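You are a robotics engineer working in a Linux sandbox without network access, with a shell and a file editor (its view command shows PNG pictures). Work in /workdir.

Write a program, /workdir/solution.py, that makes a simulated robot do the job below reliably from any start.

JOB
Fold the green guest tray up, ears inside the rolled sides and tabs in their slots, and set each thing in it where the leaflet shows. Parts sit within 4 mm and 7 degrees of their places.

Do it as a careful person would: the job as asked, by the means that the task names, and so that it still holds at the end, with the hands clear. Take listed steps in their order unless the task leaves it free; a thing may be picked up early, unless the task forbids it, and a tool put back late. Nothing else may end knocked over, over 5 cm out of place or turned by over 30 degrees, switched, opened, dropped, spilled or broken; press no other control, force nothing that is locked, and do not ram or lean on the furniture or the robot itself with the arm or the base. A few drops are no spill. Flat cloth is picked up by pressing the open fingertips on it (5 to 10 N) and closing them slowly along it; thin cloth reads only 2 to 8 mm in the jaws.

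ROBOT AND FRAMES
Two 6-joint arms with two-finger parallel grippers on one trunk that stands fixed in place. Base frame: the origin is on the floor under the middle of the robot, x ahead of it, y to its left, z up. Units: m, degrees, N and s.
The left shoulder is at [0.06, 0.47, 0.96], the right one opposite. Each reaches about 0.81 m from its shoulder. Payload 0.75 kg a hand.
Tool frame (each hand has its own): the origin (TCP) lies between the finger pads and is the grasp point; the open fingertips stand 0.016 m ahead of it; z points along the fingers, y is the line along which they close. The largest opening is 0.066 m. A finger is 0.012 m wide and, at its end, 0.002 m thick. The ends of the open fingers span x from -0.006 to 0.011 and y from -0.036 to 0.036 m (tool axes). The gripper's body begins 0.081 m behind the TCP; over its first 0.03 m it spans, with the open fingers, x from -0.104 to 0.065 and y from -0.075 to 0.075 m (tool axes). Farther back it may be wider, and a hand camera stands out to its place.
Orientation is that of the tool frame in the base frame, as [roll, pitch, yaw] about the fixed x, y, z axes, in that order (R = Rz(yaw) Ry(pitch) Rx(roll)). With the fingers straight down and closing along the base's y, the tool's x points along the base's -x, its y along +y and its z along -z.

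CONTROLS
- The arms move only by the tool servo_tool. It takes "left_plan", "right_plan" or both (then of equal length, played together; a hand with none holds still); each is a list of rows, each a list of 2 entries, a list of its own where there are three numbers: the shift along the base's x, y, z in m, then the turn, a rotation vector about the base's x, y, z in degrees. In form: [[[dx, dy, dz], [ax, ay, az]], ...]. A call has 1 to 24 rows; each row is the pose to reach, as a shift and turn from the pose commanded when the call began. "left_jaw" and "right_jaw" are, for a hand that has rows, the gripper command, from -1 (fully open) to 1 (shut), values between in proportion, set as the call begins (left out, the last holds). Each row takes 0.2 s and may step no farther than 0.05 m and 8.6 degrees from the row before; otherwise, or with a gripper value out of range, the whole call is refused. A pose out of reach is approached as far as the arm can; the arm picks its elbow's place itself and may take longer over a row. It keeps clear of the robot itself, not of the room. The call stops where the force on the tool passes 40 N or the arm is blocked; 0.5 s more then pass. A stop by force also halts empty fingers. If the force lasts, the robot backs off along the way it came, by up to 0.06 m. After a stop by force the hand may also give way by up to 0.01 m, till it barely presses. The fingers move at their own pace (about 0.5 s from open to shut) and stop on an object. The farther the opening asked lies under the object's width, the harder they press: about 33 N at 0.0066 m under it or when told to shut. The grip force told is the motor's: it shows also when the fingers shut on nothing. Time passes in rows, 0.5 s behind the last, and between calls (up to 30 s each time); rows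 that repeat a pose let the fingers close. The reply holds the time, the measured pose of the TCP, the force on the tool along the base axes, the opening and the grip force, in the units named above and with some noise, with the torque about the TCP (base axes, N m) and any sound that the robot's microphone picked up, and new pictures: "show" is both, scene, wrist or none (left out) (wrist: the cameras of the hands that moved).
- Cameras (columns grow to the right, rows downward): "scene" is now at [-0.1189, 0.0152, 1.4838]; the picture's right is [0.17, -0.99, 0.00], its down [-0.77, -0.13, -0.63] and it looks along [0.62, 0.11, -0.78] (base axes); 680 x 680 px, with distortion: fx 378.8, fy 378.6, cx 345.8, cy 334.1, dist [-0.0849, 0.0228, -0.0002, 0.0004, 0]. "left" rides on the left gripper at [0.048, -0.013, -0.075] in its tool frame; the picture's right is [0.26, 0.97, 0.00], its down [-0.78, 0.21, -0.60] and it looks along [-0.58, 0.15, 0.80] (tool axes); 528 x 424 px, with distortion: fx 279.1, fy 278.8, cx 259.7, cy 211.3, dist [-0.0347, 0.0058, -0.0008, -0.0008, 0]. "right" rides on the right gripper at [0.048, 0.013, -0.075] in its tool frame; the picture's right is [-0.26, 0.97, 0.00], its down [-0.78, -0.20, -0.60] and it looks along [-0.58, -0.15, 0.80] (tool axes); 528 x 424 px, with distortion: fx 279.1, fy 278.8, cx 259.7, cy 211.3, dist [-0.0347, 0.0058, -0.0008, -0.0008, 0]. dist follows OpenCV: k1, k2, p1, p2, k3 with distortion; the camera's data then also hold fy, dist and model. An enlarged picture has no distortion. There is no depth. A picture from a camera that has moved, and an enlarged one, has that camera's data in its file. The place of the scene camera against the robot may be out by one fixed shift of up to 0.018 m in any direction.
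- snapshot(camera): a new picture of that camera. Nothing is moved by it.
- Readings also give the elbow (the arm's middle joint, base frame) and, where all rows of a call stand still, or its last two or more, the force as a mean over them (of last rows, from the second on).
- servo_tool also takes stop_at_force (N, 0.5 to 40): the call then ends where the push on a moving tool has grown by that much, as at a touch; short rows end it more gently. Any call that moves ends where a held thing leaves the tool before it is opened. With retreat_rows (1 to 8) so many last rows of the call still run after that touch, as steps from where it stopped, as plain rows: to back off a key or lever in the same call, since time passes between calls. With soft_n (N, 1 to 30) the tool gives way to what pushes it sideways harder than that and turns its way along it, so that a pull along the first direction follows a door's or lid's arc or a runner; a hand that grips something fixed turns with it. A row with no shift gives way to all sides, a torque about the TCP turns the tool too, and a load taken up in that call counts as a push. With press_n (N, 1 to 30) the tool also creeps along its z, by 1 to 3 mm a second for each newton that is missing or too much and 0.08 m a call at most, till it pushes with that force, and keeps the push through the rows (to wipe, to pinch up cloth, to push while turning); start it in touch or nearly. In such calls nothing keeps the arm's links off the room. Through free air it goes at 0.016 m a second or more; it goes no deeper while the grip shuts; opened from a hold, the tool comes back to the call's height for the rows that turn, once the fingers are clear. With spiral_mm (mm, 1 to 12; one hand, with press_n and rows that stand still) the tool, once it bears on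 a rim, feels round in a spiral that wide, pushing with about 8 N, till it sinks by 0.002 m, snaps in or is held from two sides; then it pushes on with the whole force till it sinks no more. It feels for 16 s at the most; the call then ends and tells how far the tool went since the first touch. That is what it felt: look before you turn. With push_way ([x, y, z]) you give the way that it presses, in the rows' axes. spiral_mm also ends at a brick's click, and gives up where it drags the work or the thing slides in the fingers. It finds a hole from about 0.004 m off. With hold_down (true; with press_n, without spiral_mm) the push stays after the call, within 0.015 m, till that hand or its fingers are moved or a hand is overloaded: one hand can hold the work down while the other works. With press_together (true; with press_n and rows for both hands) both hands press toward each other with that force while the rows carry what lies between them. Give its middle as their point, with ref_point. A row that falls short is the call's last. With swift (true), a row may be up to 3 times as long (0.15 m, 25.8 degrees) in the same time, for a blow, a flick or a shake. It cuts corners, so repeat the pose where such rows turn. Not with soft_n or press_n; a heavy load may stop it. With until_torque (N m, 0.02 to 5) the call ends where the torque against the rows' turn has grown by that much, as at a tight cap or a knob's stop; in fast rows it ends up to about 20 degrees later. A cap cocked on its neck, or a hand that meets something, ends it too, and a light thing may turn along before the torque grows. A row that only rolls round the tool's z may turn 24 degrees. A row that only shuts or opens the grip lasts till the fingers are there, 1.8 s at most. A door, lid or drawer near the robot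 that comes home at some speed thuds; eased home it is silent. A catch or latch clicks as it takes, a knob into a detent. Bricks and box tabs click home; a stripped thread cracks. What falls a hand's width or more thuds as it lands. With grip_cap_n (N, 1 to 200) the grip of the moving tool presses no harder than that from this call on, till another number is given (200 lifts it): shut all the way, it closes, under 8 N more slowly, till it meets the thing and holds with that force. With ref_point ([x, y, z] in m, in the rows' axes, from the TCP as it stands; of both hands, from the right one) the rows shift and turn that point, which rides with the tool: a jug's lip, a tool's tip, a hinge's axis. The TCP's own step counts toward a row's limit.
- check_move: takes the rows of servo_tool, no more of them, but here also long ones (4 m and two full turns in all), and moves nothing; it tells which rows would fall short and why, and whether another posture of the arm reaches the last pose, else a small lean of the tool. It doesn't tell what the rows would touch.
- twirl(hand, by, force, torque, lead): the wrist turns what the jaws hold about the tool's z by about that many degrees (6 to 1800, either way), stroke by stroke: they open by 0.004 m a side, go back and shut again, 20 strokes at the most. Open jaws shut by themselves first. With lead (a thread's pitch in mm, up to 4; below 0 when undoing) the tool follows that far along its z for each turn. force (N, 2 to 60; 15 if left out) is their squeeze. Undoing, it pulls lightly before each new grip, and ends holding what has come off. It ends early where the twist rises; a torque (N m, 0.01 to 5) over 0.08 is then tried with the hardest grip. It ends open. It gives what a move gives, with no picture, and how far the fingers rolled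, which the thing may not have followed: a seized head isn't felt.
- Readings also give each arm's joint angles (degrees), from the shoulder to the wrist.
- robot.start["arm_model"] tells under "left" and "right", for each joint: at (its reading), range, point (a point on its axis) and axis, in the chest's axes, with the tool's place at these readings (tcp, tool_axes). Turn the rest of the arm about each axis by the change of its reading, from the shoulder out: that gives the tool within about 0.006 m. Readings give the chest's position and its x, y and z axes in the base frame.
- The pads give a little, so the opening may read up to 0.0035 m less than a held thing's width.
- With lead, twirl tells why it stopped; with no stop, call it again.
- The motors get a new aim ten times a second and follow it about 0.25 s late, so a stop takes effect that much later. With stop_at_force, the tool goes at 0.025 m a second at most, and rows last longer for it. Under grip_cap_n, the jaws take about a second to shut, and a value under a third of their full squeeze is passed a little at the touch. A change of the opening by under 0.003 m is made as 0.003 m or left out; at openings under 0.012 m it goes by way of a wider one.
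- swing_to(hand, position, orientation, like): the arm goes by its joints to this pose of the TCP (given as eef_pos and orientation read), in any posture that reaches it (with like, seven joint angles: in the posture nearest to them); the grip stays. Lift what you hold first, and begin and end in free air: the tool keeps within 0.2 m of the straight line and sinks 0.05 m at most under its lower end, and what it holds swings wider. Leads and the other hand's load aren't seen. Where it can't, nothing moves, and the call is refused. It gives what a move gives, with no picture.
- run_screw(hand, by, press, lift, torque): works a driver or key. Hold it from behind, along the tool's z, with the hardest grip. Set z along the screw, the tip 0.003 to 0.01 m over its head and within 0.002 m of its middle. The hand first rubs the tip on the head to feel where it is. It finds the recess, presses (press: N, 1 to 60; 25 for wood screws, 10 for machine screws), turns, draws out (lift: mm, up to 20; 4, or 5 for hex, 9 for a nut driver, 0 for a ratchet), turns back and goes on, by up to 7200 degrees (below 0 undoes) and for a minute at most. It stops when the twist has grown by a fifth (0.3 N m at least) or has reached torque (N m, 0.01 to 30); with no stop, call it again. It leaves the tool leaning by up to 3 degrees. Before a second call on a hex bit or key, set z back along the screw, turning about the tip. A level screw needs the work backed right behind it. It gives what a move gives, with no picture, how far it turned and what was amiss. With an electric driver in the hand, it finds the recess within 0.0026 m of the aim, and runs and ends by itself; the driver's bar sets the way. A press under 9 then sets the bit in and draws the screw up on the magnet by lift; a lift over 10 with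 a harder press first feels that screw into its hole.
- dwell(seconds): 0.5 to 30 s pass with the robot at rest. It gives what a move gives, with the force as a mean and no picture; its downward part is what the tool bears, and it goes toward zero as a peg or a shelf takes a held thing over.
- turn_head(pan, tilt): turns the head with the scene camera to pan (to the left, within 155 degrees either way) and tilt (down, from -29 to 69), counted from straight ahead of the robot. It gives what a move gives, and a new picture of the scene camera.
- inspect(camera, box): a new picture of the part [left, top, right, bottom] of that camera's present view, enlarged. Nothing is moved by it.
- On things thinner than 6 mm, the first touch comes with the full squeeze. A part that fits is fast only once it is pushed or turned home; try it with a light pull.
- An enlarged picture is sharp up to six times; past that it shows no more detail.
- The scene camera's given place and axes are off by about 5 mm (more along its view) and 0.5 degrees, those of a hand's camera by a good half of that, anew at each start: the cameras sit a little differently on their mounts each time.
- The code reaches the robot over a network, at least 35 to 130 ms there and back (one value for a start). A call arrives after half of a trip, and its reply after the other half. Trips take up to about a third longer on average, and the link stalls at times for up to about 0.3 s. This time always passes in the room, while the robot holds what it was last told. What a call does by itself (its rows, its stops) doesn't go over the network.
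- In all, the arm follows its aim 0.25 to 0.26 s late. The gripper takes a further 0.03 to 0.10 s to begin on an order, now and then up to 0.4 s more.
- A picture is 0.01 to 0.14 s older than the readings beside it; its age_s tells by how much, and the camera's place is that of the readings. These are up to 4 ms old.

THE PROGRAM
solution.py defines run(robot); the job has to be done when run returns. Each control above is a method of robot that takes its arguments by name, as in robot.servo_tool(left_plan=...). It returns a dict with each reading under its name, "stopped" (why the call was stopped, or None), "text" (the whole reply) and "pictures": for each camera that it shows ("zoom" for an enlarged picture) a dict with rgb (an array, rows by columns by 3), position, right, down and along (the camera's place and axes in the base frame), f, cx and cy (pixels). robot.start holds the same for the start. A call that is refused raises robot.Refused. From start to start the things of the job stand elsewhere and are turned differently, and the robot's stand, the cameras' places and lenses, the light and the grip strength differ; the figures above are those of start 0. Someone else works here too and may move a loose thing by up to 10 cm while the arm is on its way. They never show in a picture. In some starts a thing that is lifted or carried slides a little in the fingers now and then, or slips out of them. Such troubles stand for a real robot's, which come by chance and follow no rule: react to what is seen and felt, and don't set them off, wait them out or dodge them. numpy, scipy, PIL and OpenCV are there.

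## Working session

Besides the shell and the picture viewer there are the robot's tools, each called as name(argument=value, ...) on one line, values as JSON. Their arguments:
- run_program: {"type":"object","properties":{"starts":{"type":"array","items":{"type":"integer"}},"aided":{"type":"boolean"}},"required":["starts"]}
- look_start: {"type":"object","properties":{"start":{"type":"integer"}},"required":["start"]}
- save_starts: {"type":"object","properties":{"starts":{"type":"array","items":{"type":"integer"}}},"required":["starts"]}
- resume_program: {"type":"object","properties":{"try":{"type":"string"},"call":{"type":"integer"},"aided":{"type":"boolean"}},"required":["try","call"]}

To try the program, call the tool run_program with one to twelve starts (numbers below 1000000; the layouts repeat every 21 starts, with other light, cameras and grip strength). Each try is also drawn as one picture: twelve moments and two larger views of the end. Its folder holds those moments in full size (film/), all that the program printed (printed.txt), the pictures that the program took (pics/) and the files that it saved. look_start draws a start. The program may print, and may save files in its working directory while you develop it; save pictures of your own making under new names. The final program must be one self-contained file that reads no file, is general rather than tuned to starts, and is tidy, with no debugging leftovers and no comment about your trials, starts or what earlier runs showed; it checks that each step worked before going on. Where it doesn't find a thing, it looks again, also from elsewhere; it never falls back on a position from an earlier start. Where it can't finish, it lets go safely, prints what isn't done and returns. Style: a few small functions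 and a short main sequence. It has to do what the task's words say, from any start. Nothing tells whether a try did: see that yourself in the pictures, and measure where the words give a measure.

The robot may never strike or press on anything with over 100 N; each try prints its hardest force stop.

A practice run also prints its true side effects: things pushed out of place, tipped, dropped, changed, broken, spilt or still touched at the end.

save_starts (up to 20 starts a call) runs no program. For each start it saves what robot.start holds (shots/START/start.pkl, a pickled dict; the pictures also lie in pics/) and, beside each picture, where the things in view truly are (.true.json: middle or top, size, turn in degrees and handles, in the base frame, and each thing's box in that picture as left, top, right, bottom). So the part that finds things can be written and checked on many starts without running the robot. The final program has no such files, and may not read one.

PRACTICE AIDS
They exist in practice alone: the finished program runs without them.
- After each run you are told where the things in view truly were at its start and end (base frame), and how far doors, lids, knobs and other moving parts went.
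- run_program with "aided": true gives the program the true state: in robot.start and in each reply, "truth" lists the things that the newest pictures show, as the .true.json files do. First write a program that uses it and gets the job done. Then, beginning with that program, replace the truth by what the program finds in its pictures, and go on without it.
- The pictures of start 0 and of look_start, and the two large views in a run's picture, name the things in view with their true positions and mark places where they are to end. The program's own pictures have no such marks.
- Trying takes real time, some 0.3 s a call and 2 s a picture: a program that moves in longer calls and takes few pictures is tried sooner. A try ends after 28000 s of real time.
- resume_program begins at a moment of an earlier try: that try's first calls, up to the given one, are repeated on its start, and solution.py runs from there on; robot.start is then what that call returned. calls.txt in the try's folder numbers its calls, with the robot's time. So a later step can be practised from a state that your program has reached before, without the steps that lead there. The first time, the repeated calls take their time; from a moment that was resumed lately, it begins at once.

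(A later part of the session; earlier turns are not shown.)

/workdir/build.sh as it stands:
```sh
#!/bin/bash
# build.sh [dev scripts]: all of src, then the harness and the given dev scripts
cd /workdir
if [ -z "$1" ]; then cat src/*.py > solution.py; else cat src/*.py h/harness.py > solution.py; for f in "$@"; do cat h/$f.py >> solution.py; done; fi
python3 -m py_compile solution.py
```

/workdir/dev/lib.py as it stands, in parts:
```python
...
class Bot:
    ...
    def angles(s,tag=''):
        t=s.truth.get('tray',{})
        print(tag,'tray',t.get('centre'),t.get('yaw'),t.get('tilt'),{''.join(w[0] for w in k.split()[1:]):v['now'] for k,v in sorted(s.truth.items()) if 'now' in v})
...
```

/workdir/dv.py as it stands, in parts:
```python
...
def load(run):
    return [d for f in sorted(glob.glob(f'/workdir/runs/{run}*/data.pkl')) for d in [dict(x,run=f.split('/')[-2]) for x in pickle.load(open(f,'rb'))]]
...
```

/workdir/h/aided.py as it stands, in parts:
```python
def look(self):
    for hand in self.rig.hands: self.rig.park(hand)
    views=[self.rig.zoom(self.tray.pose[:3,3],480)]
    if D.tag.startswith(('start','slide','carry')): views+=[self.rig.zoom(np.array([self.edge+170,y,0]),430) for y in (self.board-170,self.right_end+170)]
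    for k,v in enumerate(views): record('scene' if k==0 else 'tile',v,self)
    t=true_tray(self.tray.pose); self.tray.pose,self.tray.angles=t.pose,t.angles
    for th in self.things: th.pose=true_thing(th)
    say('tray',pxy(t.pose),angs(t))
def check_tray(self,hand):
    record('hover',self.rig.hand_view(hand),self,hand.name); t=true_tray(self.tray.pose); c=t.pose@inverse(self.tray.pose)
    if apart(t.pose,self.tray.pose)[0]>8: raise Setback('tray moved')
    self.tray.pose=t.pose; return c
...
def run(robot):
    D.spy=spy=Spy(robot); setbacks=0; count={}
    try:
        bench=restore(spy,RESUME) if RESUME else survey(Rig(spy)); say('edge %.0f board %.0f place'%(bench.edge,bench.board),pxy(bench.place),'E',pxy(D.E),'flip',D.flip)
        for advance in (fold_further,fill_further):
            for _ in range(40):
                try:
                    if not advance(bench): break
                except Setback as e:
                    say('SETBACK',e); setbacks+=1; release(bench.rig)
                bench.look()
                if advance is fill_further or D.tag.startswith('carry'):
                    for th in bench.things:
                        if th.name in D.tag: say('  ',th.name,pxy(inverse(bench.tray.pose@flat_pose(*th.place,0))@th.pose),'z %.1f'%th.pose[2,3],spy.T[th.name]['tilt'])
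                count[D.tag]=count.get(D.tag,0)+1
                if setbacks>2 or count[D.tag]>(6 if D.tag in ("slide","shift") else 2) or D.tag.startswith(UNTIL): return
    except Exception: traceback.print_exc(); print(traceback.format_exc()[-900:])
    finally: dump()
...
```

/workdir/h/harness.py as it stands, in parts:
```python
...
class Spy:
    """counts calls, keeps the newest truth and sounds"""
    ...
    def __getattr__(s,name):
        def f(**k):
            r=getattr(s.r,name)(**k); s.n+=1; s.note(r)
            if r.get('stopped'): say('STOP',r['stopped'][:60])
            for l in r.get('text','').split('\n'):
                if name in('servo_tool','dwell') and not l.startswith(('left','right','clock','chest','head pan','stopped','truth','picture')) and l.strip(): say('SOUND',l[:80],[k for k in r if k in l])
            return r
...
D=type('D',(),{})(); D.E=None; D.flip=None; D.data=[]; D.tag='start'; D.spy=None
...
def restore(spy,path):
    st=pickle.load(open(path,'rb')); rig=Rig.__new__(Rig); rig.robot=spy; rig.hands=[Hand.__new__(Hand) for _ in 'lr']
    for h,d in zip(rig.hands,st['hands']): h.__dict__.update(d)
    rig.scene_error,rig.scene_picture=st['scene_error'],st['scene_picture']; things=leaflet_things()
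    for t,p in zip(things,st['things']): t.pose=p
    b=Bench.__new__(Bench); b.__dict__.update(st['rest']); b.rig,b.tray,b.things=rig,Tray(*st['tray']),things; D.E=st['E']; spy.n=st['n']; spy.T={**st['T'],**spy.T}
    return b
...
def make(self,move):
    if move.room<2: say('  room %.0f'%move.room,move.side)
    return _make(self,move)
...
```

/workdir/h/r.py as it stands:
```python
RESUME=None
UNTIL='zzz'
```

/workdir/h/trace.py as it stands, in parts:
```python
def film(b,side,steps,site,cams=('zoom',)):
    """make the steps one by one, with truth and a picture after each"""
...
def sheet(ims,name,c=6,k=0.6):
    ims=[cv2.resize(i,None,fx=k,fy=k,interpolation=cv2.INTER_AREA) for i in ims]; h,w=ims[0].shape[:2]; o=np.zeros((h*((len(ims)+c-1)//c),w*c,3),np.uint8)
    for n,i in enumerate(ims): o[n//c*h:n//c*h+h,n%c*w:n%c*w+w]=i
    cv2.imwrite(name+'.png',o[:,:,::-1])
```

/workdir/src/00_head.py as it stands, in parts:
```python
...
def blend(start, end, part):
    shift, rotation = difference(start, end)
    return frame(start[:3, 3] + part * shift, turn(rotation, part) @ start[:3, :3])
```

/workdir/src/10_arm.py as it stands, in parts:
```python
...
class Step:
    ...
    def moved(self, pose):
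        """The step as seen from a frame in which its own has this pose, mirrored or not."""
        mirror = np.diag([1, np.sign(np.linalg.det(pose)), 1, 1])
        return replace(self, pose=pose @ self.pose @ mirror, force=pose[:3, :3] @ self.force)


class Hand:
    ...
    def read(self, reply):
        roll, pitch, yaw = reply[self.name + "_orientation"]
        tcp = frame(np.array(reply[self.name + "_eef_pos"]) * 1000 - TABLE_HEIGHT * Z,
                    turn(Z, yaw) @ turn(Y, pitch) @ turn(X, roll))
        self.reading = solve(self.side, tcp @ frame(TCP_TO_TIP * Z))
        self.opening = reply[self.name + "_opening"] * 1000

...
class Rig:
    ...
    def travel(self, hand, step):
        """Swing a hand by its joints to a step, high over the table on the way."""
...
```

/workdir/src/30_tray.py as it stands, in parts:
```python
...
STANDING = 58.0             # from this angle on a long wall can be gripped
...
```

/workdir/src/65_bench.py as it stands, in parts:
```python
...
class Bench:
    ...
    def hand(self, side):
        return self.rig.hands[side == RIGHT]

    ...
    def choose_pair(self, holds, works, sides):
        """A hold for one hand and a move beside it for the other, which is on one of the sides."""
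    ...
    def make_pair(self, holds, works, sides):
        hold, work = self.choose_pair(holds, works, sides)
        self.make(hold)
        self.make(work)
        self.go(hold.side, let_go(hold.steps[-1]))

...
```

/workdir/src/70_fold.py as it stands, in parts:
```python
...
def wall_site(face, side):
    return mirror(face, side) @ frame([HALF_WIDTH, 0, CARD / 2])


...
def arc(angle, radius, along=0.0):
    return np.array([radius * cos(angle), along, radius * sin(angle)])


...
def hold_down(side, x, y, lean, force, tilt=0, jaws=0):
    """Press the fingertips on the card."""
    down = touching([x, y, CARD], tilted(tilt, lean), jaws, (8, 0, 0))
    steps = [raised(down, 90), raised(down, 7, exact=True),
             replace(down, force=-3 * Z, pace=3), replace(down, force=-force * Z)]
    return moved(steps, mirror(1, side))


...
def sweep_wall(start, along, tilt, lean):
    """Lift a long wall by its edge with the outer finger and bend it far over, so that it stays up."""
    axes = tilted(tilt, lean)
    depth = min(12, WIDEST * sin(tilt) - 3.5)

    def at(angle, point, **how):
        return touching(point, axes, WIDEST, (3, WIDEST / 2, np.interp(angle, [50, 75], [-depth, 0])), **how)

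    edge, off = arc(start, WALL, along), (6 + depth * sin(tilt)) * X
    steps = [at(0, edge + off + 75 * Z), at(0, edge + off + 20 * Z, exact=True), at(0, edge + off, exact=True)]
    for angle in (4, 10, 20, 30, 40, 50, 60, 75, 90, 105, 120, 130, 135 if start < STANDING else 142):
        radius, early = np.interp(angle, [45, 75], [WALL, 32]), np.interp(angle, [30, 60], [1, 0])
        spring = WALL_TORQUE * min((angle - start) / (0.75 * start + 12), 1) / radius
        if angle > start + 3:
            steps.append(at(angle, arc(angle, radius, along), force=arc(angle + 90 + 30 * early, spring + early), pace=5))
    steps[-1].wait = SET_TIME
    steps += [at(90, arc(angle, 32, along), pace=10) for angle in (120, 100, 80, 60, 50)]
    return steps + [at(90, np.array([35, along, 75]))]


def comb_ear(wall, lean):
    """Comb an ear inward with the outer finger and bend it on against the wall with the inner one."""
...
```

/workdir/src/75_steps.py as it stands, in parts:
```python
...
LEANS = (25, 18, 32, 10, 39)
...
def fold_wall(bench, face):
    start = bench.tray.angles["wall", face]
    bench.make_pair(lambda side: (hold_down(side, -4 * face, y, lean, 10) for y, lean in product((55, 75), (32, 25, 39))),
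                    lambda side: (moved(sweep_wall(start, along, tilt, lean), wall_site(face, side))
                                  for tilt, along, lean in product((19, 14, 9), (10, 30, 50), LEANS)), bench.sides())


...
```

run_program(starts=[2,5,8], aided=true)

```text
start 2: the program ran to its end; ended at 409 s after 185 calls; force stops 0; side effects: none; picture: runs/056_start2/film.png
truly, at the start (base frame, m): green guest tray middle [0.465, -0.042, 0.741], turned -83.0 degrees; mouthwash middle [0.572, -0.307, 0.776], turned 107.0 degrees; hand lotion middle [0.568, 0.231, 0.776], turned -153.0 degrees; guest soap middle [0.426, 0.232, 0.751], turned 4.0 degrees; cotton pad box middle [0.477, -0.285, 0.752], turned 148.0 degrees; lip balm tin middle [0.505, 0.22, 0.75], turned -16.0 degrees; green guest tray left front ear middle [0.374, 0.075, 0.741], turned to -0.0 degrees (shut 90.0, open 0.0); green guest tray left wall top middle [0.446, 0.107, 0.741], turned to -0.0 degrees (shut 90.0, open 0.0); green guest tray left inner wall middle [0.443, 0.13, 0.741], turned to -0.0 degrees (shut 90.0, open 0.0); green guest tray left outer wall middle [0.449, 0.084, 0.741], turned to 0.0 degrees (shut 90.0, open 0.0); green guest tray right front ear middle [0.406, -0.178, 0.741], turned to 0.0 degrees (shut 90.0, open 0.0); green guest tray front wall middle [0.388, -0.052, 0.741], turned to -0.0 degrees (shut 90.0, open 0.0); green guest tray left back ear middle [0.523, 0.094, 0.741], turned to 0.0 degrees (shut 90.0, open 0.0); green guest tray right outer wall middle [0.481, -0.168, 0.741], turned to 0.0 degrees (shut 90.0, open 0.0); green guest tray right wall top middle [0.484, -0.191, 0.741], turned to -0.0 degrees (shut 90.0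, open 0.0); green guest tray right inner wall middle [0.487, -0.214, 0.741], turned to -0.0 degrees (shut 90.0, open 0.0)
truly, at the end (base frame, m): green guest tray middle [0.433, 0.003, 0.741], turned -80.0 degrees; mouthwash middle [0.572, -0.307, 0.776], turned 107.0 degrees; hand lotion middle [0.568, 0.231, 0.776], turned -153.0 degrees; guest soap middle [0.426, 0.232, 0.751], turned 4.0 degrees; cotton pad box middle [0.477, -0.285, 0.752], turned 148.0 degrees; lip balm tin middle [0.505, 0.22, 0.75], turned -16.0 degrees; large flush button middle [0.422, 0.465, 0.761], turned -90.0 degrees; small flush button middle [0.422, 0.392, 0.761], turned -90.0 degrees; small trim ring middle [0.422, 0.319, 0.754], turned -90.0 degrees; cover plate middle [0.546, 0.381, 0.767], turned -90.0 degrees; back plate middle [0.522, 0.615, 0.769], turned -90.0 degrees; flush plate board middle [0.552, 0.605, 0.749], turned -90.0 degrees; green guest tray left inner wall middle [0.403, 0.174, 0.741], turned to -0.0 degrees (shut 90.0, open 0.0); flush plate leaflet middle [0.684, 0.545, 0.897], turned -90.0 degrees; green guest tray left wall top middle [0.407, 0.151, 0.741], turned to -0.0 degrees (shut 90.0, open 0.0); green guest tray right inner wall middle [0.464, -0.167, 0.741], turned to -0.0 degrees (shut 90.0, open 0.0)
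truly, parts that move: green guest tray left front ear turns from 90 (shut) to 0 (open) degrees: -0 at the start, -0 to -0 on the way, 0 at the end; green guest tray left wall top turns from 90 (shut) to 0 (open) degrees: -0 at the start, -0 to -0 on the way, -0 at the end; green guest tray left inner wall turns from 90 (shut) to 0 (open) degrees: -0 at the start, -0 to -0 on the way, -0 at the end; green guest tray left outer wall turns from 90 (shut) to 0 (open) degrees: 0 at the start, 0 to 0.3 on the way, 0.1 at the end; green guest tray right front ear turns from 90 (shut) to 0 (open) degrees: 0 at the start, 0 to 0 on the way, 0 at the end; green guest tray front wall turns from 90 (shut) to 0 (open) degrees: -0 at the start, -0 to 0.3 on the way, 0 at the end; green guest tray left back ear turns from 90 (shut) to 0 (open) degrees: 0 at the start, 0 to 0 on the way, 0 at the end; green guest tray right outer wall turns from 90 (shut) to 0 (open) degrees: 0 at the start, 0 to 0.2 on the way, 0 at the end
58|104 tray (467.9 -40.5 7.6) -0 -0 -0 0 0 0 0 -0 -0 0 -0 -0
58|104 edge 353 board 277 place (418.8 0.0 0.0) E (2.5 -3.5 0.6) flip False
58|104 > slide
71|152 tray (447.5 -6.7 7.6) 0 0 -0 0 0 0 0 0 -0 0 -0 -0
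71|152 > slide
82|175 tray (437.4 4.2 7.6) 0 0 0 0 0 0 0 0 -0 0 -0 -0
82|175 > fold_wall -1
104|235 tray (443.4 3.2 3.6) 0 0 -0 0 0 0 0 -0 -0 0 -0 -0
104|235 > slide
117|259 tray (443.4 1.2 4.6) 0 0 -0 0 0 0 0 -0 -0 0 -0 -0
117|259 > slide
130|284 tray (435.5 -3.9 4.6) 0 0 0 0 0 0 0 -0 -0 0 -0 -0
130|284 > slide
140|305 tray (437.5 -1.8 3.6) 0 0 0 0 0 0 0 -0 -0 0 -0 -0
140|305 > fold_wall -1
160|361 tray (452.4 1.3 10.6) 0 0 0 0 0 0 0 -0 -0 0 0 -0
160|361 > slide
174|386 tray (441.5 -2.8 10.6) 0 0 0 0 0 0 0 -0 -0 0 0 -0
174|386 > slide
185|409 tray (435.4 4.1 10.6) 0 0 0 0 0 0 0 -0 -0 0 0 -0

start 5: the program ran to its end; ended at 554 s after 226 calls; force stops 0; side effects: none; picture: runs/056_start5/film.png
truly, at the start (base frame, m): green guest tray middle [0.437, -0.02, 0.741], turned -96.0 degrees; mouthwash middle [0.483, -0.284, 0.776], turned -2.0 degrees; hand lotion middle [0.592, 0.191, 0.776], turned -15.0 degrees; guest soap middle [0.354, 0.185, 0.751], turned 102.0 degrees; cotton pad box middle [0.395, -0.269, 0.752], turned -104.0 degrees; lip balm tin middle [0.437, 0.229, 0.75], turned -98.0 degrees; green guest tray right front ear middle [0.349, -0.139, 0.741], turned to 0.0 degrees (shut 90.0, open 0.0); green guest tray left front ear middle [0.375, 0.114, 0.741], turned to -0.0 degrees (shut 90.0, open 0.0); green guest tray right wall top middle [0.422, -0.169, 0.741], turned to -0.0 degrees (shut 90.0, open 0.0); green guest tray right outer wall middle [0.424, -0.146, 0.741], turned to 0.0 degrees (shut 90.0, open 0.0); green guest tray right inner wall middle [0.42, -0.192, 0.741], turned to -0.0 degrees (shut 90.0, open 0.0); green guest tray front wall middle [0.36, -0.012, 0.741], turned to -0.0 degrees (shut 90.0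, open 0.0); green guest tray left outer wall middle [0.45, 0.106, 0.741], turned to 0.0 degrees (shut 90.0, open 0.0); green guest tray left wall top middle [0.452, 0.13, 0.741], turned to -0.0 degrees (shut 90.0, open 0.0); green guest tray left inner wall middle [0.455, 0.152, 0.741], turned to -0.0 degrees (shut 90.0, open 0.0); green guest tray right back ear middle [0.499, -0.154, 0.741], turned to 0.0 degrees (shut 90.0, open 0.0)
truly, at the end (base frame, m): green guest tray middle [0.384, -0.024, 0.741], turned -90.0 degrees; mouthwash middle [0.483, -0.284, 0.776], turned -2.0 degrees; hand lotion middle [0.592, 0.191, 0.776], turned -15.0 degrees; guest soap middle [0.351, 0.217, 0.751], turned 102.0 degrees; cotton pad box middle [0.395, -0.269, 0.752], turned -104.0 degrees; lip balm tin middle [0.437, 0.229, 0.75], turned -98.0 degrees; large flush button middle [0.372, 0.465, 0.761], turned -90.0 degrees; small flush button middle [0.372, 0.392, 0.761], turned -90.0 degrees; small trim ring middle [0.372, 0.319, 0.754], turned -90.0 degrees; cover plate middle [0.496, 0.381, 0.767], turned -90.0 degrees; back plate middle [0.472, 0.615, 0.769], turned -90.0 degrees; flush plate board middle [0.502, 0.605, 0.749], turned -90.0 degrees; flush plate leaflet middle [0.634, 0.545, 0.897], turned -90.0 degrees; green guest tray right inner wall middle [0.385, -0.198, 0.741], turned to -0.0 degrees (shut 90.0, open 0.0); green guest tray right wall top middle [0.385, -0.175, 0.741], turned to -0.0 degrees (shut 90.0, open 0.0); green guest tray right front ear middle [0.323, -0.152, 0.76], turned to -12.3 degrees (shut 90.0, open 0.0)
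truly, parts that move: green guest tray right front ear turns from 90 (shut) to 0 (open) degrees: 0 at the start, -27.7 to 0 on the way, -12.3 at the end; green guest tray left front ear turns from 90 (shut) to 0 (open) degrees: -0 at the start, -27.7 to 0.9 on the way, -12.3 at the end; green guest tray right wall top turns from 90 (shut) to 0 (open) degrees: -0 at the start, -0 to -0 on the way, -0 at the end; green guest tray right outer wall turns from 90 (shut) to 0 (open) degrees: 0 at the start, 0 to 0.6 on the way, 0.2 at the end; green guest tray right inner wall turns from 90 (shut) to 0 (open) degrees: -0 at the start, -0 to -0 on the way, -0 at the end; green guest tray front wall turns from 90 (shut) to 0 (open) degrees: -0 at the start, -0 to 149.1 on the way, 88.6 at the end; green guest tray left outer wall turns from 90 (shut) to 0 (open) degrees: 0 at the start, 0 to 1 on the way, 0 at the end; green guest tray left wall top turns from 90 (shut) to 0 (open) degrees: -0 at the start, -0 to -0 on the way, -0 at the end
58|104 tray (444.2 -19.9 -5.9) -0 -0 -0 0 0 0 0 -0 -0 0 -0 -0
58|104 edge 307 board 275 place (385.0 -25.0 0.0) E (7.2 -0.3 0.1) flip False
58|104 > carry guest soap
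74|160 tray (444.2 -19.9 -5.9) -0 -0 -0 0 0 0 0 -0 -0 0 -0 -0
74|160    guest soap (-84.3 184.7 108.0) z 0.0 0
74|160 > slide
87|185 tray (404.2 -18.9 -7.9) 0 0 0 0 0 0 0 -0 -0 0 0 -0
87|185 > slide
96|206 tray (394.2 -23.0 -7.9) 0 0 0 0 0 0 0 -0 -0 0 0 -0
96|206 > fold_wall -1
114|265 tray (426.2 -18.9 9.1) 31 0 1 -0 1 0 1 -0 -0 0 0 0
114|265 > slide
125|287 tray (397.2 -22.0 9.1) 31 0 1 -0 1 0 0 -0 -0 0 0 0
125|287 > slide
136|309 tray (393.2 -25.0 9.1) 31 0 1 -0 1 0 0 -0 -0 0 0 0
136|309 > fold_wall -1
158|367 tray (402.2 -24.0 13.1) 81 0 -0 -0 1 0 0 -0 -0 0 0 -0
158|367 > shift
168|390 tray (388.2 -24.0 0.1) 81 0 -0 -0 1 0 0 -0 -0 0 0 -0
168|390 > crease_back_wall
187|446 tray (390.2 -24.0 0.1) 81 23 -0 -0 1 0 1 -0 -0 1 0 -0
187|446 > fold_wall 1
205|499 tray (390.2 -24.0 0.1) 81 83 -0 -0 -0 -0 0 -0 -0 0 -0 -0
205|499 > fold_wall -1
226|554 tray (391.2 -24.0 0.1) 89 83 -12 -12 -0 -0 0 -0 -0 0 -0 -0

start 8: the program ran to its end; ended at 536 s after 224 calls; force stops 0; side effects: none; picture: runs/056_start8/film.png
truly, at the start (base frame, m): green guest tray middle [0.411, -0.006, 0.741], turned -105.0 degrees; mouthwash middle [0.481, -0.293, 0.776], turned -102.0 degrees; hand lotion middle [0.625, 0.231, 0.776], turned -54.0 degrees; guest soap middle [0.387, 0.229, 0.751], turned -102.0 degrees; cotton pad box middle [0.369, -0.282, 0.752], turned 68.0 degrees; lip balm tin middle [0.47, 0.21, 0.75], turned -83.0 degrees; green guest tray right inner wall middle [0.367, -0.173, 0.741], turned to -0.0 degrees (shut 90.0, open 0.0); green guest tray right front ear middle [0.306, -0.11, 0.741], turned to 0.0 degrees (shut 90.0, open 0.0); green guest tray right wall top middle [0.373, -0.151, 0.741], turned to -0.0 degrees (shut 90.0,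 open 0.0); green guest tray right outer wall middle [0.379, -0.129, 0.741], turned to 0.0 degrees (shut 90.0, open 0.0); green guest tray front wall middle [0.337, 0.014, 0.741], turned to -0.0 degrees (shut 90.0, open 0.0); green guest tray left front ear middle [0.371, 0.136, 0.741], turned to -0.0 degrees (shut 90.0, open 0.0); green guest tray right back ear middle [0.452, -0.149, 0.741], turned to 0.0 degrees (shut 90.0, open 0.0); green guest tray left outer wall middle [0.444, 0.117, 0.741], turned to 0.0 degrees (shut 90.0, open 0.0); green guest tray left wall top middle [0.45, 0.139, 0.741], turned to -0.0 degrees (shut 90.0, open 0.0); green guest tray left inner wall middle [0.456, 0.161, 0.741], turned to -0.0 degrees (shut 90.0, open 0.0)
truly, at the end (base frame, m): green guest tray middle [0.388, -0.017, 0.741], turned -90.0 degrees; mouthwash middle [0.481, -0.293, 0.776], turned -102.0 degrees; hand lotion middle [0.625, 0.231, 0.776], turned -54.0 degrees; guest soap middle [0.387, 0.229, 0.751], turned -102.0 degrees; cotton pad box middle [0.369, -0.282, 0.752], turned 68.0 degrees; lip balm tin middle [0.47, 0.21, 0.75], turned -83.0 degrees; large flush button middle [0.372, 0.465, 0.761], turned -90.0 degrees; small flush button middle [0.372, 0.392, 0.761], turned -90.0 degrees; small trim ring middle [0.372, 0.319, 0.754], turned -90.0 degrees; cover plate middle [0.496, 0.381, 0.767], turned -90.0 degrees; back plate middle [0.472, 0.615, 0.769], turned -90.0 degrees; flush plate board middle [0.502, 0.605, 0.749], turned -90.0 degrees; flush plate leaflet middle [0.634, 0.545, 0.897], turned -90.0 degrees; green guest tray right inner wall middle [0.387, -0.19, 0.741], turned to -0.0 degrees (shut 90.0, open 0.0); green guest tray right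 wall top middle [0.388, -0.167, 0.741], turned to -0.0 degrees (shut 90.0, open 0.0); green guest tray right front ear middle [0.326, -0.144, 0.76], turned to -12.1 degrees (shut 90.0, open 0.0)
truly, parts that move: green guest tray right inner wall turns from 90 (shut) to 0 (open) degrees: -0 at the start, -0 to -0 on the way, -0 at the end; green guest tray right front ear turns from 90 (shut) to 0 (open) degrees: 0 at the start, -27.8 to 0 on the way, -12.1 at the end; green guest tray right wall top turns from 90 (shut) to 0 (open) degrees: -0 at the start, -0 to -0 on the way, -0 at the end; green guest tray right outer wall turns from 90 (shut) to 0 (open) degrees: 0 at the start, 0 to 0.6 on the way, 0 at the end; green guest tray front wall turns from 90 (shut) to 0 (open) degrees: -0 at the start, -0 to 148.8 on the way, 88.3 at the end; green guest tray left front ear turns from 90 (shut) to 0 (open) degrees: -0 at the start, -27.8 to -0 on the way, -12.1 at the end; green guest tray right back ear turns from 90 (shut) to 0 (open) degrees: 0 at the start, -11 to 0.2 on the way, -0.3 at the end; green guest tray left outer wall turns from 90 (shut) to 0 (open) degrees: 0 at the start, 0 to 0.8 on the way, 0 at the end
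58|105 tray (409.7 -7.5 -15.3) -0 -0 -0 0 0 0 0 -0 -0 0 -0 -0
58|105 edge 299 board 274 place (385.0 -15.0 0.0) E (-1.3 0.4 -0.3) flip False
58|105 > slide
69|150 tray (388.7 -10.4 -15.3) 0 0 0 0 0 0 0 -0 -0 0 -0 -0
69|150 > slide
80|172 tray (382.7 -12.3 -15.3) 0 0 0 0 0 0 0 -0 -0 0 -0 -0
80|172 > fold_wall -1
103|235 tray (415.7 -11.5 2.7) 31 0 0 0 1 0 1 -0 -0 0 0 0
103|235 > slide
113|257 tray (392.7 -10.4 2.7) 31 0 0 0 1 0 0 -0 -0 0 0 0
113|257 > slide
121|276 tray (388.7 -13.4 2.7) 31 0 0 0 1 0 0 -0 -0 0 0 0
121|276 > fold_wall -1
142|333 tray (399.7 -13.4 8.7) 76 0 0 0 1 0 0 -0 -0 0 0 -0
142|333 > shift
155|359 tray (384.7 -16.3 -0.3) 76 0 0 0 1 0 0 -0 -0 0 0 -0
155|359 > crease_back_wall
177|420 tray (385.7 -17.3 -0.3) 76 23 0 0 1 0 1 -0 -0 1 0 -0
177|420 > fold_wall 1
200|478 tray (386.7 -19.4 -0.3) 76 84 0 0 -0 -0 0 -0 -0 0 -0 -0
200|478 > fold_wall -1
224|536 tray (386.7 -18.4 -0.3) 88 84 -12 -12 -0 -0 0 -0 -0 0 -0 -0
```

```bash
cd /workdir && cat > ed.py <<'E'
def sub(p,a,b):
    s=open(p).read(); assert a in s,(p,a); open(p,'w').write(s.replace(a,b))
def cut(p,a,b,new):
    s=open(p).read(); i=s.index(a); j=s.index(b,i+1) if b else len(s); open(p,'w').write(s[:i]+new+s[j:])
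E
python3 - <<'E'
exec(open('/workdir/ed.py').read())
sub('src/70_fold.py',"force=arc(angle + 90 + 30 * early, spring + early), pace=5","force=arc(angle + 90, spring) - 1.2 * early * X, pace=5")
sub('src/75_steps.py',"hold_down(side, -4 * face, y, lean, 10) for y, lean in product((55, 75), (32, 25, 39))","hold_down(side, -16 * face, y, lean, 14, jaws=44) for y, lean in product((50, 70), (32, 25, 39))")
sub('src/75_steps.py',"(10, 30, 50), LEANS","(0, 20, 45), LEANS")
sub('h/harness.py',"""    st=pickle.load(open(path,'rb')); rig=Rig""","""    if not isinstance(path,str):
        key=lambda T:np.array([v for n in sorted(spy.T) if n in T for v in list(T[n].get('centre',[0,0,0]))]) if all(n in T for n in spy.T) else 9e9
        path=min(('/workdir/runs/%s.pkl'%p for p in path),key=lambda p:np.abs(key(pickle.load(open(p,'rb'))['T'])-key(spy.T)).sum()); print(path)
    st=pickle.load(open(path,'rb')); rig=Rig""")
sub('h/aided.py','''(6 if D.tag in ("slide","shift") else 2)''','''(6 if D.tag in ("slide","shift") else 3)''')
E
printf "RESUME=['056_start2/ck82','056_start5/ck96','056_start8/ck80']\nUNTIL='zzz'\n" > h/r.py; ./build.sh aided r
```

```text
(no output)
```

resume_program(try="056_start2", call=82, aided=true)

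```text
start 2: the program ran to its end; ended at 642 s after 179 calls; force stops 0; side effects: none; picture: runs/057_start2/film.png
truly, at the start (base frame, m): green guest tray middle [0.465, -0.042, 0.741], turned -83.0 degrees; mouthwash middle [0.572, -0.307, 0.776], turned 107.0 degrees; hand lotion middle [0.568, 0.231, 0.776], turned -153.0 degrees; guest soap middle [0.426, 0.232, 0.751], turned 4.0 degrees; cotton pad box middle [0.477, -0.285, 0.752], turned 148.0 degrees; lip balm tin middle [0.505, 0.22, 0.75], turned -16.0 degrees; green guest tray left front ear middle [0.374, 0.075, 0.741], turned to -0.0 degrees (shut 90.0, open 0.0); green guest tray left wall top middle [0.446, 0.107, 0.741], turned to -0.0 degrees (shut 90.0, open 0.0); green guest tray left inner wall middle [0.443, 0.13, 0.741], turned to -0.0 degrees (shut 90.0, open 0.0); green guest tray left outer wall middle [0.449, 0.084, 0.741], turned to 0.0 degrees (shut 90.0, open 0.0); green guest tray right front ear middle [0.406, -0.178, 0.741], turned to 0.0 degrees (shut 90.0, open 0.0); green guest tray front wall middle [0.388, -0.052, 0.741], turned to -0.0 degrees (shut 90.0, open 0.0); green guest tray left back ear middle [0.523, 0.094, 0.741], turned to 0.0 degrees (shut 90.0, open 0.0); green guest tray right outer wall middle [0.481, -0.168, 0.741], turned to 0.0 degrees (shut 90.0, open 0.0); green guest tray right wall top middle [0.484, -0.191, 0.741], turned to -0.0 degrees (shut 90.0, open 0.0); green guest tray right inner wall middle [0.487, -0.214, 0.741], turned to -0.0 degrees (shut 90.0, open 0.0)
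truly, at the end (base frame, m): green guest tray middle [0.419, 0.0, 0.741], turned -87.0 degrees; mouthwash middle [0.572, -0.307, 0.776], turned 107.0 degrees; hand lotion middle [0.568, 0.231, 0.776], turned -153.0 degrees; guest soap middle [0.426, 0.232, 0.751], turned 4.0 degrees; cotton pad box middle [0.477, -0.285, 0.752], turned 148.0 degrees; lip balm tin middle [0.505, 0.22, 0.75], turned -16.0 degrees; large flush button middle [0.422, 0.465, 0.761], turned -90.0 degrees; small flush button middle [0.422, 0.392, 0.761], turned -90.0 degrees; small trim ring middle [0.422, 0.319, 0.754], turned -90.0 degrees; cover plate middle [0.546, 0.381, 0.767], turned -90.0 degrees; back plate middle [0.522, 0.615, 0.769], turned -90.0 degrees; flush plate board middle [0.552, 0.605, 0.749], turned -90.0 degrees; green guest tray left inner wall middle [0.41, 0.173, 0.741], turned to -0.0 degrees (shut 90.0, open 0.0); green guest tray right inner wall middle [0.427, -0.173, 0.741], turned to -0.0 degrees (shut 90.0, open 0.0); flush plate leaflet middle [0.684, 0.545, 0.897], turned -90.0 degrees; green guest tray left wall top middle [0.411, 0.15, 0.741], turned to -0.0 degrees (shut 90.0, open 0.0)
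truly, parts that move: green guest tray left front ear turns from 90 (shut) to 0 (open) degrees: -0 at the start, -26.8 to -0 on the way, -11.5 at the end; green guest tray left wall top turns from 90 (shut) to 0 (open) degrees: -0 at the start, -0 to -0 on the way, -0 at the end; green guest tray left inner wall turns from 90 (shut) to 0 (open) degrees: -0 at the start, -0 to -0 on the way, -0 at the end; green guest tray left outer wall turns from 90 (shut) to 0 (open) degrees: 0 at the start, 0 to 0.5 on the way, 0.1 at the end; green guest tray right front ear turns from 90 (shut) to 0 (open) degrees: 0 at the start, -26.8 to 0 on the way, -11.5 at the end; green guest tray front wall turns from 90 (shut) to 0 (open) degrees: -0 at the start, -0 to 148.2 on the way, 88.3 at the end; green guest tray left back ear turns from 90 (shut) to 0 (open) degrees: 0 at the start, -9.2 to 0.1 on the way, -0.9 at the end; green guest tray right outer wall turns from 90 (shut) to 0 (open) degrees: 0 at the start, 0 to 1.1 on the way, 0.2 at the end
/workdir/runs/056_start2/ck82.pkl
82|0 edge 353 board 277 place (418.8 0.0 0.0) E (2.5 -3.5 0.6) flip None
82|0 > fold_wall -1
106|235 tray (439.4 2.2 6.6) 85 0 -0 -0 0 0 0 -0 0 0 -0 -0
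106|235 > shift
119|262 tray (418.4 1.0 0.6) 85 0 -0 -0 0 0 0 -0 -0 0 -0 -0
119|262 > crease_back_wall
142|322 tray (415.4 3.9 1.6) 84 22 -0 -0 0 0 0 -0 -0 1 -0 -0
142|322 > fold_wall 1
165|381 tray (415.4 3.9 1.6) 83 84 -0 -0 -0 -0 0 -0 -0 0 -0 -0
165|381 > fold_wall -1
181|429 tray (417.4 2.9 1.6) 87 78 -7 -7 -0 -0 0 -0 -0 0 -0 -0
181|429 > fold_wall 1
205|487 tray (416.4 2.9 2.6) 83 84 -7 -7 -1 -1 0 -0 -0 0 -0 -0
205|487 > fold_wall -1
223|537 tray (419.4 1.0 2.6) 88 79 -11 -11 -1 -1 0 -0 -0 0 -0 -0
223|537 > fold_wall 1
243|591 tray (419.4 1.0 3.6) 82 84 -11 -11 -1 -1 0 -0 -0 0 -0 -0
243|591 > fold_wall -1
261|642 tray (421.4 1.0 3.6) 88 77 -12 -12 -1 -1 0 -0 -0 0 -0 -0
```

```bash
cd /workdir && python3 - <<'E'
exec(open('/workdir/ed.py').read())
sub('src/70_fold.py',"120, 130, 135 if start < STANDING else 142):","120, 132, 143):")
sub('src/75_steps.py','''    start = bench.tray.angles["wall", face]
    bench.make_pair(lambda side: (hold_down(side, -16 * face, y, lean, 14, jaws=44) for y, lean in product((50, 70), (32, 25, 39))),''','''    start, jaws = bench.tray.angles["wall", face], 26 if bench.tray.angles["wall", -face] > STANDING else 48
    bench.make_pair(lambda side: (hold_down(side, face * (4 - jaws / 2), y, lean, 14, jaws=jaws) for y, lean in product((50, 70), (32, 25, 39))),''')
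E
./build.sh aided r
```

```text
(no output)
```

resume_program(try="056_start2", call=82, aided=true)

```text
start 2: the program ran to its end; ended at 1149 s after 423 calls; force stops 2, the hardest at 40 N; side effects: none; picture: runs/058_start2/film.png
truly, at the start (base frame, m): green guest tray middle [0.465, -0.042, 0.741], turned -83.0 degrees; mouthwash middle [0.572, -0.307, 0.776], turned 107.0 degrees; hand lotion middle [0.568, 0.231, 0.776], turned -153.0 degrees; guest soap middle [0.426, 0.232, 0.751], turned 4.0 degrees; cotton pad box middle [0.477, -0.285, 0.752], turned 148.0 degrees; lip balm tin middle [0.505, 0.22, 0.75], turned -16.0 degrees; green guest tray left front ear middle [0.374, 0.075, 0.741], turned to -0.0 degrees (shut 90.0, open 0.0); green guest tray left wall top middle [0.446, 0.107, 0.741], turned to -0.0 degrees (shut 90.0, open 0.0); green guest tray left inner wall middle [0.443, 0.13, 0.741], turned to -0.0 degrees (shut 90.0, open 0.0); green guest tray left outer wall middle [0.449, 0.084, 0.741], turned to 0.0 degrees (shut 90.0, open 0.0); green guest tray right front ear middle [0.406, -0.178, 0.741], turned to 0.0 degrees (shut 90.0, open 0.0); green guest tray front wall middle [0.388, -0.052, 0.741], turned to -0.0 degrees (shut 90.0, open 0.0); green guest tray left back ear middle [0.523, 0.094, 0.741], turned to 0.0 degrees (shut 90.0, open 0.0); green guest tray right outer wall middle [0.481, -0.168, 0.741], turned to 0.0 degrees (shut 90.0, open 0.0); green guest tray right wall top middle [0.484, -0.191, 0.741], turned to -0.0 degrees (shut 90.0, open 0.0); green guest tray right inner wall middle [0.487, -0.214, 0.741], turned to -0.0 degrees (shut 90.0, open 0.0)
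truly, at the end (base frame, m): green guest tray middle [0.419, -0.008, 0.741], turned -85.0 degrees; mouthwash middle [0.572, -0.307, 0.776], turned 107.0 degrees; hand lotion middle [0.568, 0.231, 0.776], turned -153.0 degrees; guest soap middle [0.417, 0.231, 0.751], turned 9.0 degrees; cotton pad box middle [0.477, -0.285, 0.752], turned 148.0 degrees; lip balm tin middle [0.505, 0.22, 0.75], turned -16.0 degrees; large flush button middle [0.422, 0.465, 0.761], turned -90.0 degrees; small flush button middle [0.422, 0.392, 0.761], turned -90.0 degrees; small trim ring middle [0.422, 0.319, 0.754], turned -90.0 degrees; cover plate middle [0.546, 0.381, 0.767], turned -90.0 degrees; back plate middle [0.522, 0.615, 0.769], turned -90.0 degrees; flush plate board middle [0.552, 0.605, 0.749], turned -90.0 degrees; green guest tray right inner wall middle [0.432, -0.168, 0.78], turned to 0.6 degrees (shut 90.0, open 0.0); flush plate leaflet middle [0.684, 0.545, 0.897], turned -90.0 degrees; green guest tray right wall top middle [0.43, -0.15, 0.766], turned to 0.9 degrees (shut 90.0, open 0.0); green guest tray left inner wall middle [0.407, 0.132, 0.776], turned to 19.2 degrees (shut 90.0, open 0.0)
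truly, parts that move: green guest tray left front ear turns from 90 (shut) to 0 (open) degrees: -0 at the start, -31.7 to 168.1 on the way, 89.6 at the end; green guest tray left wall top turns from 90 (shut) to 0 (open) degrees: -0 at the start, -0 to 137.3 on the way, 74.2 at the end; green guest tray left inner wall turns from 90 (shut) to 0 (open) degrees: -0 at the start, -3 to 67.5 on the way, 19.2 at the end; green guest tray left outer wall turns from 90 (shut) to 0 (open) degrees: 0 at the start, -4.3 to 90.6 on the way, 14.3 at the end; green guest tray right front ear turns from 90 (shut) to 0 (open) degrees: 0 at the start, -31.7 to 143.9 on the way, 83.4 at the end; green guest tray front wall turns from 90 (shut) to 0 (open) degrees: -0 at the start, -0 to 150.4 on the way, 85.9 at the end; green guest tray left back ear turns from 90 (shut) to 0 (open) degrees: 0 at the start, -24.8 to 146.9 on the way, 82.6 at the end; green guest tray right outer wall turns from 90 (shut) to 0 (open) degrees: 0 at the start, 0 to 67.3 on the way, 34.6 at the end
]
468|1070 SOUND stops so far: 2, the hardest at 40 N ['stops so far']
469|1072 SOUND stops so far: 2, the hardest at 40 N ['stops so far']
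470|1073 SOUND stops so far: 2, the hardest at 40 N ['stops so far']
471|1074 SOUND stops so far: 2, the hardest at 40 N ['stops so far']
472|1077 SOUND stops so far: 2, the hardest at 40 N ['stops so far']
473|1079 SOUND stops so far: 2, the hardest at 40 N ['stops so far']
474|1080 SOUND stops so far: 2, the hardest at 40 N ['stops so far']
475|1082 SOUND stops so far: 2, the hardest at 40 N ['stops so far']
476|1087 SOUND stops so far: 2, the hardest at 40 N ['stops so far']
477|1092 SOUND stops so far: 2, the hardest at 40 N ['stops so far']
478|1092 tray (416.5 -4.1 3.6) 89 88 89 85 85 83 51 58 36 35 1 1
478|1092 > roll_end 1
479|1097 SOUND stops so far: 2, the hardest at 40 N ['stops so far']
481|1100 SOUND stops so far: 2, the hardest at 40 N ['stops so far']
482|1101 SOUND stops so far: 2, the hardest at 40 N ['stops so far']
483|1102 SOUND stops so far: 2, the hardest at 40 N ['stops so far']
484|1103 SOUND stops so far: 2, the hardest at 40 N ['stops so far']
485|1106 SOUND stops so far: 2, the hardest at 40 N ['stops so far']
486|1107 SOUND stops so far: 2, the hardest at 40 N ['stops so far']
487|1109 SOUND stops so far: 2, the hardest at 40 N ['stops so far']
488|1113 SOUND stops so far: 2, the hardest at 40 N ['stops so far']
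490|1116 SOUND stops so far: 2, the hardest at 40 N ['stops so far']
491|1117 SOUND stops so far: 2, the hardest at 40 N ['stops so far']
492|1118 SOUND stops so far: 2, the hardest at 40 N ['stops so far']
493|1124 SOUND stops so far: 2, the hardest at 40 N ['stops so far']
494|1126 SOUND stops so far: 2, the hardest at 40 N ['stops so far']
495|1128 SOUND stops so far: 2, the hardest at 40 N ['stops so far']
496|1130 SOUND stops so far: 2, the hardest at 40 N ['stops so far']
497|1131 SOUND stops so far: 2, the hardest at 40 N ['stops so far']
498|1132 SOUND stops so far: 2, the hardest at 40 N ['stops so far']
499|1134 SOUND stops so far: 2, the hardest at 40 N ['stops so far']
500|1137 SOUND stops so far: 2, the hardest at 40 N ['stops so far']
501|1138 SOUND stops so far: 2, the hardest at 40 N ['stops so far']
502|1140 SOUND stops so far: 2, the hardest at 40 N ['stops so far']
503|1144 SOUND stops so far: 2, the hardest at 40 N ['stops so far']
504|1149 SOUND stops so far: 2, the hardest at 40 N ['stops so far']
505|1149 tray (421.5 -7.0 5.6) 86 88 90 83 83 83 14 74 19 35 1 1
```

```bash
cd /workdir && sed -i "s/'stopped','truth','picture'/'stop','truth','picture'/" h/harness.py; grep -v "stops so far" runs/058_start2/printed.txt
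```

```text
/workdir/runs/056_start2/ck82.pkl
82|0 edge 353 board 277 place (418.8 0.0 0.0) E (2.5 -3.5 0.6) flip None
82|0 > fold_wall -1
103|233 tray (438.4 2.2 6.6) 89 0 -14 -14 0 0 0 -0 -0 0 -0 -0
103|233 > shift
117|261 tray (418.4 1.0 0.6) 89 0 -14 -14 0 0 0 -0 -0 0 -0 -0
117|261 > crease_back_wall
141|322 tray (415.4 1.9 0.6) 89 23 -14 -14 0 0 0 -0 -0 1 -0 -0
141|322 > fold_wall 1
163|380 tray (416.4 1.9 0.6) 89 87 -14 -14 -10 -10 0 -0 -0 0 -0 -0
163|380 > fold_ear -1 1
180|420 tray (436.6 -9.9 -7.4) 89 87 4 -14 -10 -10 1 1 0 1 -0 -0
180|420 > shift
195|449 tray (420.4 -0.0 0.6) 89 87 4 -14 -10 -10 1 1 0 1 -0 -0
195|449 > fold_ear -1 1
211|489 tray (430.5 -5.9 -4.4) 72 87 90 -14 -10 -10 0 1 0 1 -0 -0
211|489 > shift
224|517 tray (421.5 -1.0 0.6) 73 87 90 -14 -10 -10 0 1 0 1 -0 -0
224|517 > fold_ear 1 1
245|562 tray (413.5 -1.1 4.6) 77 87 90 -15 1 -10 0 0 1 1 -0 -0
245|562 > fold_ear 1 1
266|607 tray (409.5 -2.1 7.6) 78 87 90 -15 6 -10 0 0 1 1 -0 -0
266|607 > shift
283|638 tray (420.4 -0.0 -0.4) 78 87 90 -15 6 -10 0 0 1 1 -0 -0
283|638 > fold_ear 1 1
303|683 tray (419.4 -0.0 1.6) 78 80 89 -15 83 -10 0 1 1 1 -0 -0
303|683 > fold_ear -1 -1
320|724 tray (421.4 -0.0 2.6) 79 80 89 83 82 -10 0 1 1 0 -0 -0
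320|724 > fold_ear 1 -1
338|768 tray (420.4 1.0 2.6) 79 77 89 83 82 83 0 1 1 0 -0 -0
338|768 > crease_end 1
356|818 tray (421.4 1.0 2.6) 89 77 89 83 82 83 30 1 1 0 0 0
356|818 > crease_end -1
374|867 tray (424.4 1.0 2.6) 89 77 89 85 82 82 30 1 1 36 1 1
374|867 > roll_end 1
385|887   room -5 1
392|898 STOP stopped in row 3 (left hand): the force on the tool passed i
392|898 SETBACK stopped in row 3 (left hand): the force on the tool passed its limit at 40 N (the readings are from after the stop); the commanded pose is now the measured one
397|912 tray (423.5 -4.0 4.6) 89 88 89 85 83 83 29 1 1 35 1 1
397|912 > roll_end 1
408|932   room -7 1
413|941 STOP stopped in row 2 (left hand): the force on the tool passed i
413|941 SETBACK stopped in row 2 (left hand): the force on the tool passed its limit at 40 N (the readings are from after the stop); the commanded pose is now the measured one
418|954 tray (422.5 -9.0 5.6) 89 88 89 85 83 83 8 1 1 35 1 1
418|954 > shift
431|981 tray (420.5 -1.0 0.6) 89 88 89 85 83 83 16 1 1 35 1 1
431|981 > crease_end 1
448|1029 tray (419.5 -2.0 0.6) 89 85 89 85 82 83 33 1 1 35 1 1
448|1029 > roll_end 1
459|1049   room -1 1
478|1092 tray (416.5 -4.1 3.6) 89 88 89 85 85 83 51 58 36 35 1 1
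478|1092 > roll_end 1
505|1149 tray (421.5 -7.0 5.6) 86 88 90 83 83 83 14 74 19 35 1 1
```

```bash
cd /workdir && cat > h/x3.py <<'E'
def run(robot):
    D.spy=spy=Spy(robot); b=restore(spy,RESUME); b.look(); face,side=-1,1
    wall = b.tray.angles["wall", face]
    hold,work=b.choose_pair(lambda side: (hold_down(side, 0, 50, lean, 9) for lean in (25, 32, 18)),
                    lambda side: (moved(comb_ear(wall, lean), wall_site(face, side)) for lean in (12, 20, 4, 28)), [side])
    b.make(hold); b.rig.travel(b.hand(side),work.steps[0].moved(b.tray.pose)); b.check_tray(b.hand(side)); S=work.steps
    S=S[:2]+[replace(S[2],pose=blend(S[1].pose,S[2].pose,p)) for p in (0.5,0.75)]+S[2:]
    sheet(film(b,side,S,wall_site(face,side)),'ear',4,0.8)
E
echo "RESUME='/workdir/runs/058_start2/ck163.pkl'" > h/r.py; ./build.sh aided r trace x3
```

```text
(no output)
```

resume_program(try="058_start2", call=163, aided=true)

```text
start 2: the program ran to its end; ended at 418 s after 37 calls; force stops 0; side effects: guest is still touched; guest front is still touched; guest left front ear is still touched; picture: runs/059_start2/film.png
truly, at the start (base frame, m): green guest tray middle [0.465, -0.042, 0.741], turned -83.0 degrees; mouthwash middle [0.572, -0.307, 0.776], turned 107.0 degrees; hand lotion middle [0.568, 0.231, 0.776], turned -153.0 degrees; guest soap middle [0.426, 0.232, 0.751], turned 4.0 degrees; cotton pad box middle [0.477, -0.285, 0.752], turned 148.0 degrees; lip balm tin middle [0.505, 0.22, 0.75], turned -16.0 degrees; green guest tray left front ear middle [0.374, 0.075, 0.741], turned to -0.0 degrees (shut 90.0, open 0.0); green guest tray left wall top middle [0.446, 0.107, 0.741], turned to -0.0 degrees (shut 90.0, open 0.0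); green guest tray left inner wall middle [0.443, 0.13, 0.741], turned to -0.0 degrees (shut 90.0, open 0.0); green guest tray left outer wall middle [0.449, 0.084, 0.741], turned to 0.0 degrees (shut 90.0, open 0.0); green guest tray right front ear middle [0.406, -0.178, 0.741], turned to 0.0 degrees (shut 90.0, open 0.0); green guest tray front wall middle [0.388, -0.052, 0.741], turned to -0.0 degrees (shut 90.0, open 0.0); green guest tray left back ear middle [0.523, 0.094, 0.741], turned to 0.0 degrees (shut 90.0, open 0.0); green guest tray right outer wall middle [0.481, -0.168, 0.741], turned to 0.0 degrees (shut 90.0, open 0.0); green guest tray right wall top middle [0.484, -0.191, 0.741], turned to -0.0 degrees (shut 90.0, open 0.0); green guest tray right inner wall middle [0.487, -0.214, 0.741], turned to -0.0 degrees (shut 90.0, open 0.0)
truly, at the end (base frame, m): green guest tray middle [0.416, -0.005, 0.755], turned -87.0 degrees; mouthwash middle [0.572, -0.307, 0.776], turned 107.0 degrees; hand lotion middle [0.568, 0.231, 0.776], turned -153.0 degrees; guest soap middle [0.426, 0.232, 0.751], turned 4.0 degrees; cotton pad box middle [0.477, -0.285, 0.752], turned 148.0 degrees; lip balm tin middle [0.505, 0.22, 0.75], turned -16.0 degrees; green guest tray left front ear middle [0.365, 0.116, 0.788], turned to 13.2 degrees (shut 90.0, open 0.0); green guest tray back wall middle [0.466, -0.005, 0.775], turned to 105.2 degrees (shut 90.0, open 0.0); green guest tray front wall middle [0.367, -0.01, 0.774], turned to 109.5 degrees (shut 90.0, open 0.0); green guest tray left outer wall middle [0.409, 0.121, 0.77], turned to -3.4 degrees (shut 90.0, open 0.0); green guest tray left wall top middle [0.407, 0.144, 0.772], turned to 0.7 degrees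 (shut 90.0, open 0.0); green guest tray right outer wall middle [0.423, -0.131, 0.741], turned to 7.6 degrees (shut 90.0, open 0.0); green guest tray left inner wall middle [0.406, 0.167, 0.774], turned to 0.3 degrees (shut 90.0, open 0.0); green guest tray right back ear middle [0.478, -0.13, 0.758], turned to -11.3 degrees (shut 90.0, open 0.0); green guest tray right front ear middle [0.368, -0.136, 0.758], turned to -14.2 degrees (shut 90.0, open 0.0); green guest tray right wall top middle [0.424, -0.154, 0.741], turned to 0.0 degrees (shut 90.0, open 0.0)
truly, parts that move: green guest tray left front ear turns from 90 (shut) to 0 (open) degrees: -0 at the start, -31.7 to 19.3 on the way, 13.2 at the end; green guest tray left wall top turns from 90 (shut) to 0 (open) degrees: -0 at the start, -0 to 3.8 on the way, 0.7 at the end; green guest tray left inner wall turns from 90 (shut) to 0 (open) degrees: -0 at the start, -0 to 0.3 on the way, 0.3 at the end; green guest tray left outer wall turns from 90 (shut) to 0 (open) degrees: 0 at the start, -4.6 to 0.5 on the way, -3.4 at the end; green guest tray right front ear turns from 90 (shut) to 0 (open) degrees: 0 at the start, -31.7 to 0 on the way, -14.2 at the end; green guest tray front wall turns from 90 (shut) to 0 (open) degrees: -0 at the start, -0 to 150.4 on the way, 109.5 at the end; green guest tray left back ear turns from 90 (shut) to 0 (open) degrees: 0 at the start, -24.8 to 0.1 on the way, -9.9 at the end; green guest tray right outer wall turns from 90 (shut) to 0 (open) degrees: 0 at the start, 0 to 7.6 on the way, 7.6 at the end
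166|0 tray (416.4 1.9 0.6) 89 87 -14 -14 -10 -10 0 -0 -0 0 -0 -0
176|398 0 want [ 49.7 130.7  90.2] is [ 50.1 131.6  91.1] j 46/46 tray (0.0 0.0 -0.0) tilt 0 89 87 -14 -14 -10 -10 0 -0 -0 0 -0 -0
180|403 1 want [ 48.4 130.7  18.2] is [ 48.2 131.2  18.2] j 46/46 tray (0.0 0.0 -0.0) tilt 0 89 87 -14 -14 -10 -10 0 -0 -0 0 -0 -0
182|404 2 want [ 31.9 130.7  18.5] is [ 32.8 131.6  17.8] j 46/46 tray (0.0 0.0 -0.0) tilt 0 89 87 -3 -14 -10 -10 0 -0 -0 0 -0 -0
184|406 3 want [ 23.7 130.7  18.6] is [ 24.  131.4  18.2] j 46/46 tray (0.0 0.0 -0.0) tilt 0 90 87 12 -14 -10 -10 0 -0 -0 0 -0 -0
186|407 4 want [ 15.4 130.7  18.8] is [ 17.4 130.9  17.7] j 46/46 tray (0.0 0.0 -0.0) tilt 0 96 87 19 -14 -10 -10 -0 0 -0 0 -0 -0
188|408 5 want [ -0.6 119.7  19. ] is [  0.5 125.2  16.1] j 46/45 tray (6.0 -3.0 -2.0) tilt 1 105 87 19 -14 -10 -10 -4 3 -0 1 -0 -0
190|410 6 want [ -7.6 100.7  19.2] is [ -8.6 108.9  15.7] j 46/45 tray (14.0 -8.0 -6.0) tilt 1 104 87 19 -14 -10 -10 -4 3 -0 1 -0 -0
192|412 7 want [-14.6  90.7  19.3] is [-16. 101.  17.] j 36/36 tray (17.0 -9.0 -7.0) tilt 1 105 87 19 -14 -10 -10 -4 4 0 1 -0 -0
194|414 8 want [-14.6  76.7  19.3] is [-26.2  96.9  17.1] j 36/36 tray (22.0 -13.0 -10.0) tilt 1 108 87 18 -14 -10 -10 -5 4 0 1 -0 -0
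196|415 9 want [-10.6  76.7  19.2] is [-28.7  95.1  14.8] j 24/24 tray (20.0 -15.0 -8.0) tilt 0 108 87 2 -14 -10 -10 0 1 0 1 -0 -0
198|416 10 want [-4.6 76.7 19.1] is [-22.9  94.1  17.1] j 12/12 tray (15.0 -14.0 -5.0) tilt 0 108 87 4 -14 -10 -10 -0 1 0 1 -0 -0
200|418 11 want [-3.5 80.7 81.1] is [ 3.7 91.4 46.3] j 12/12 tray (2.0 -6.0 3.0) tilt 7 110 105 13 -14 -10 -11 -3 1 0 8 0 -0
```

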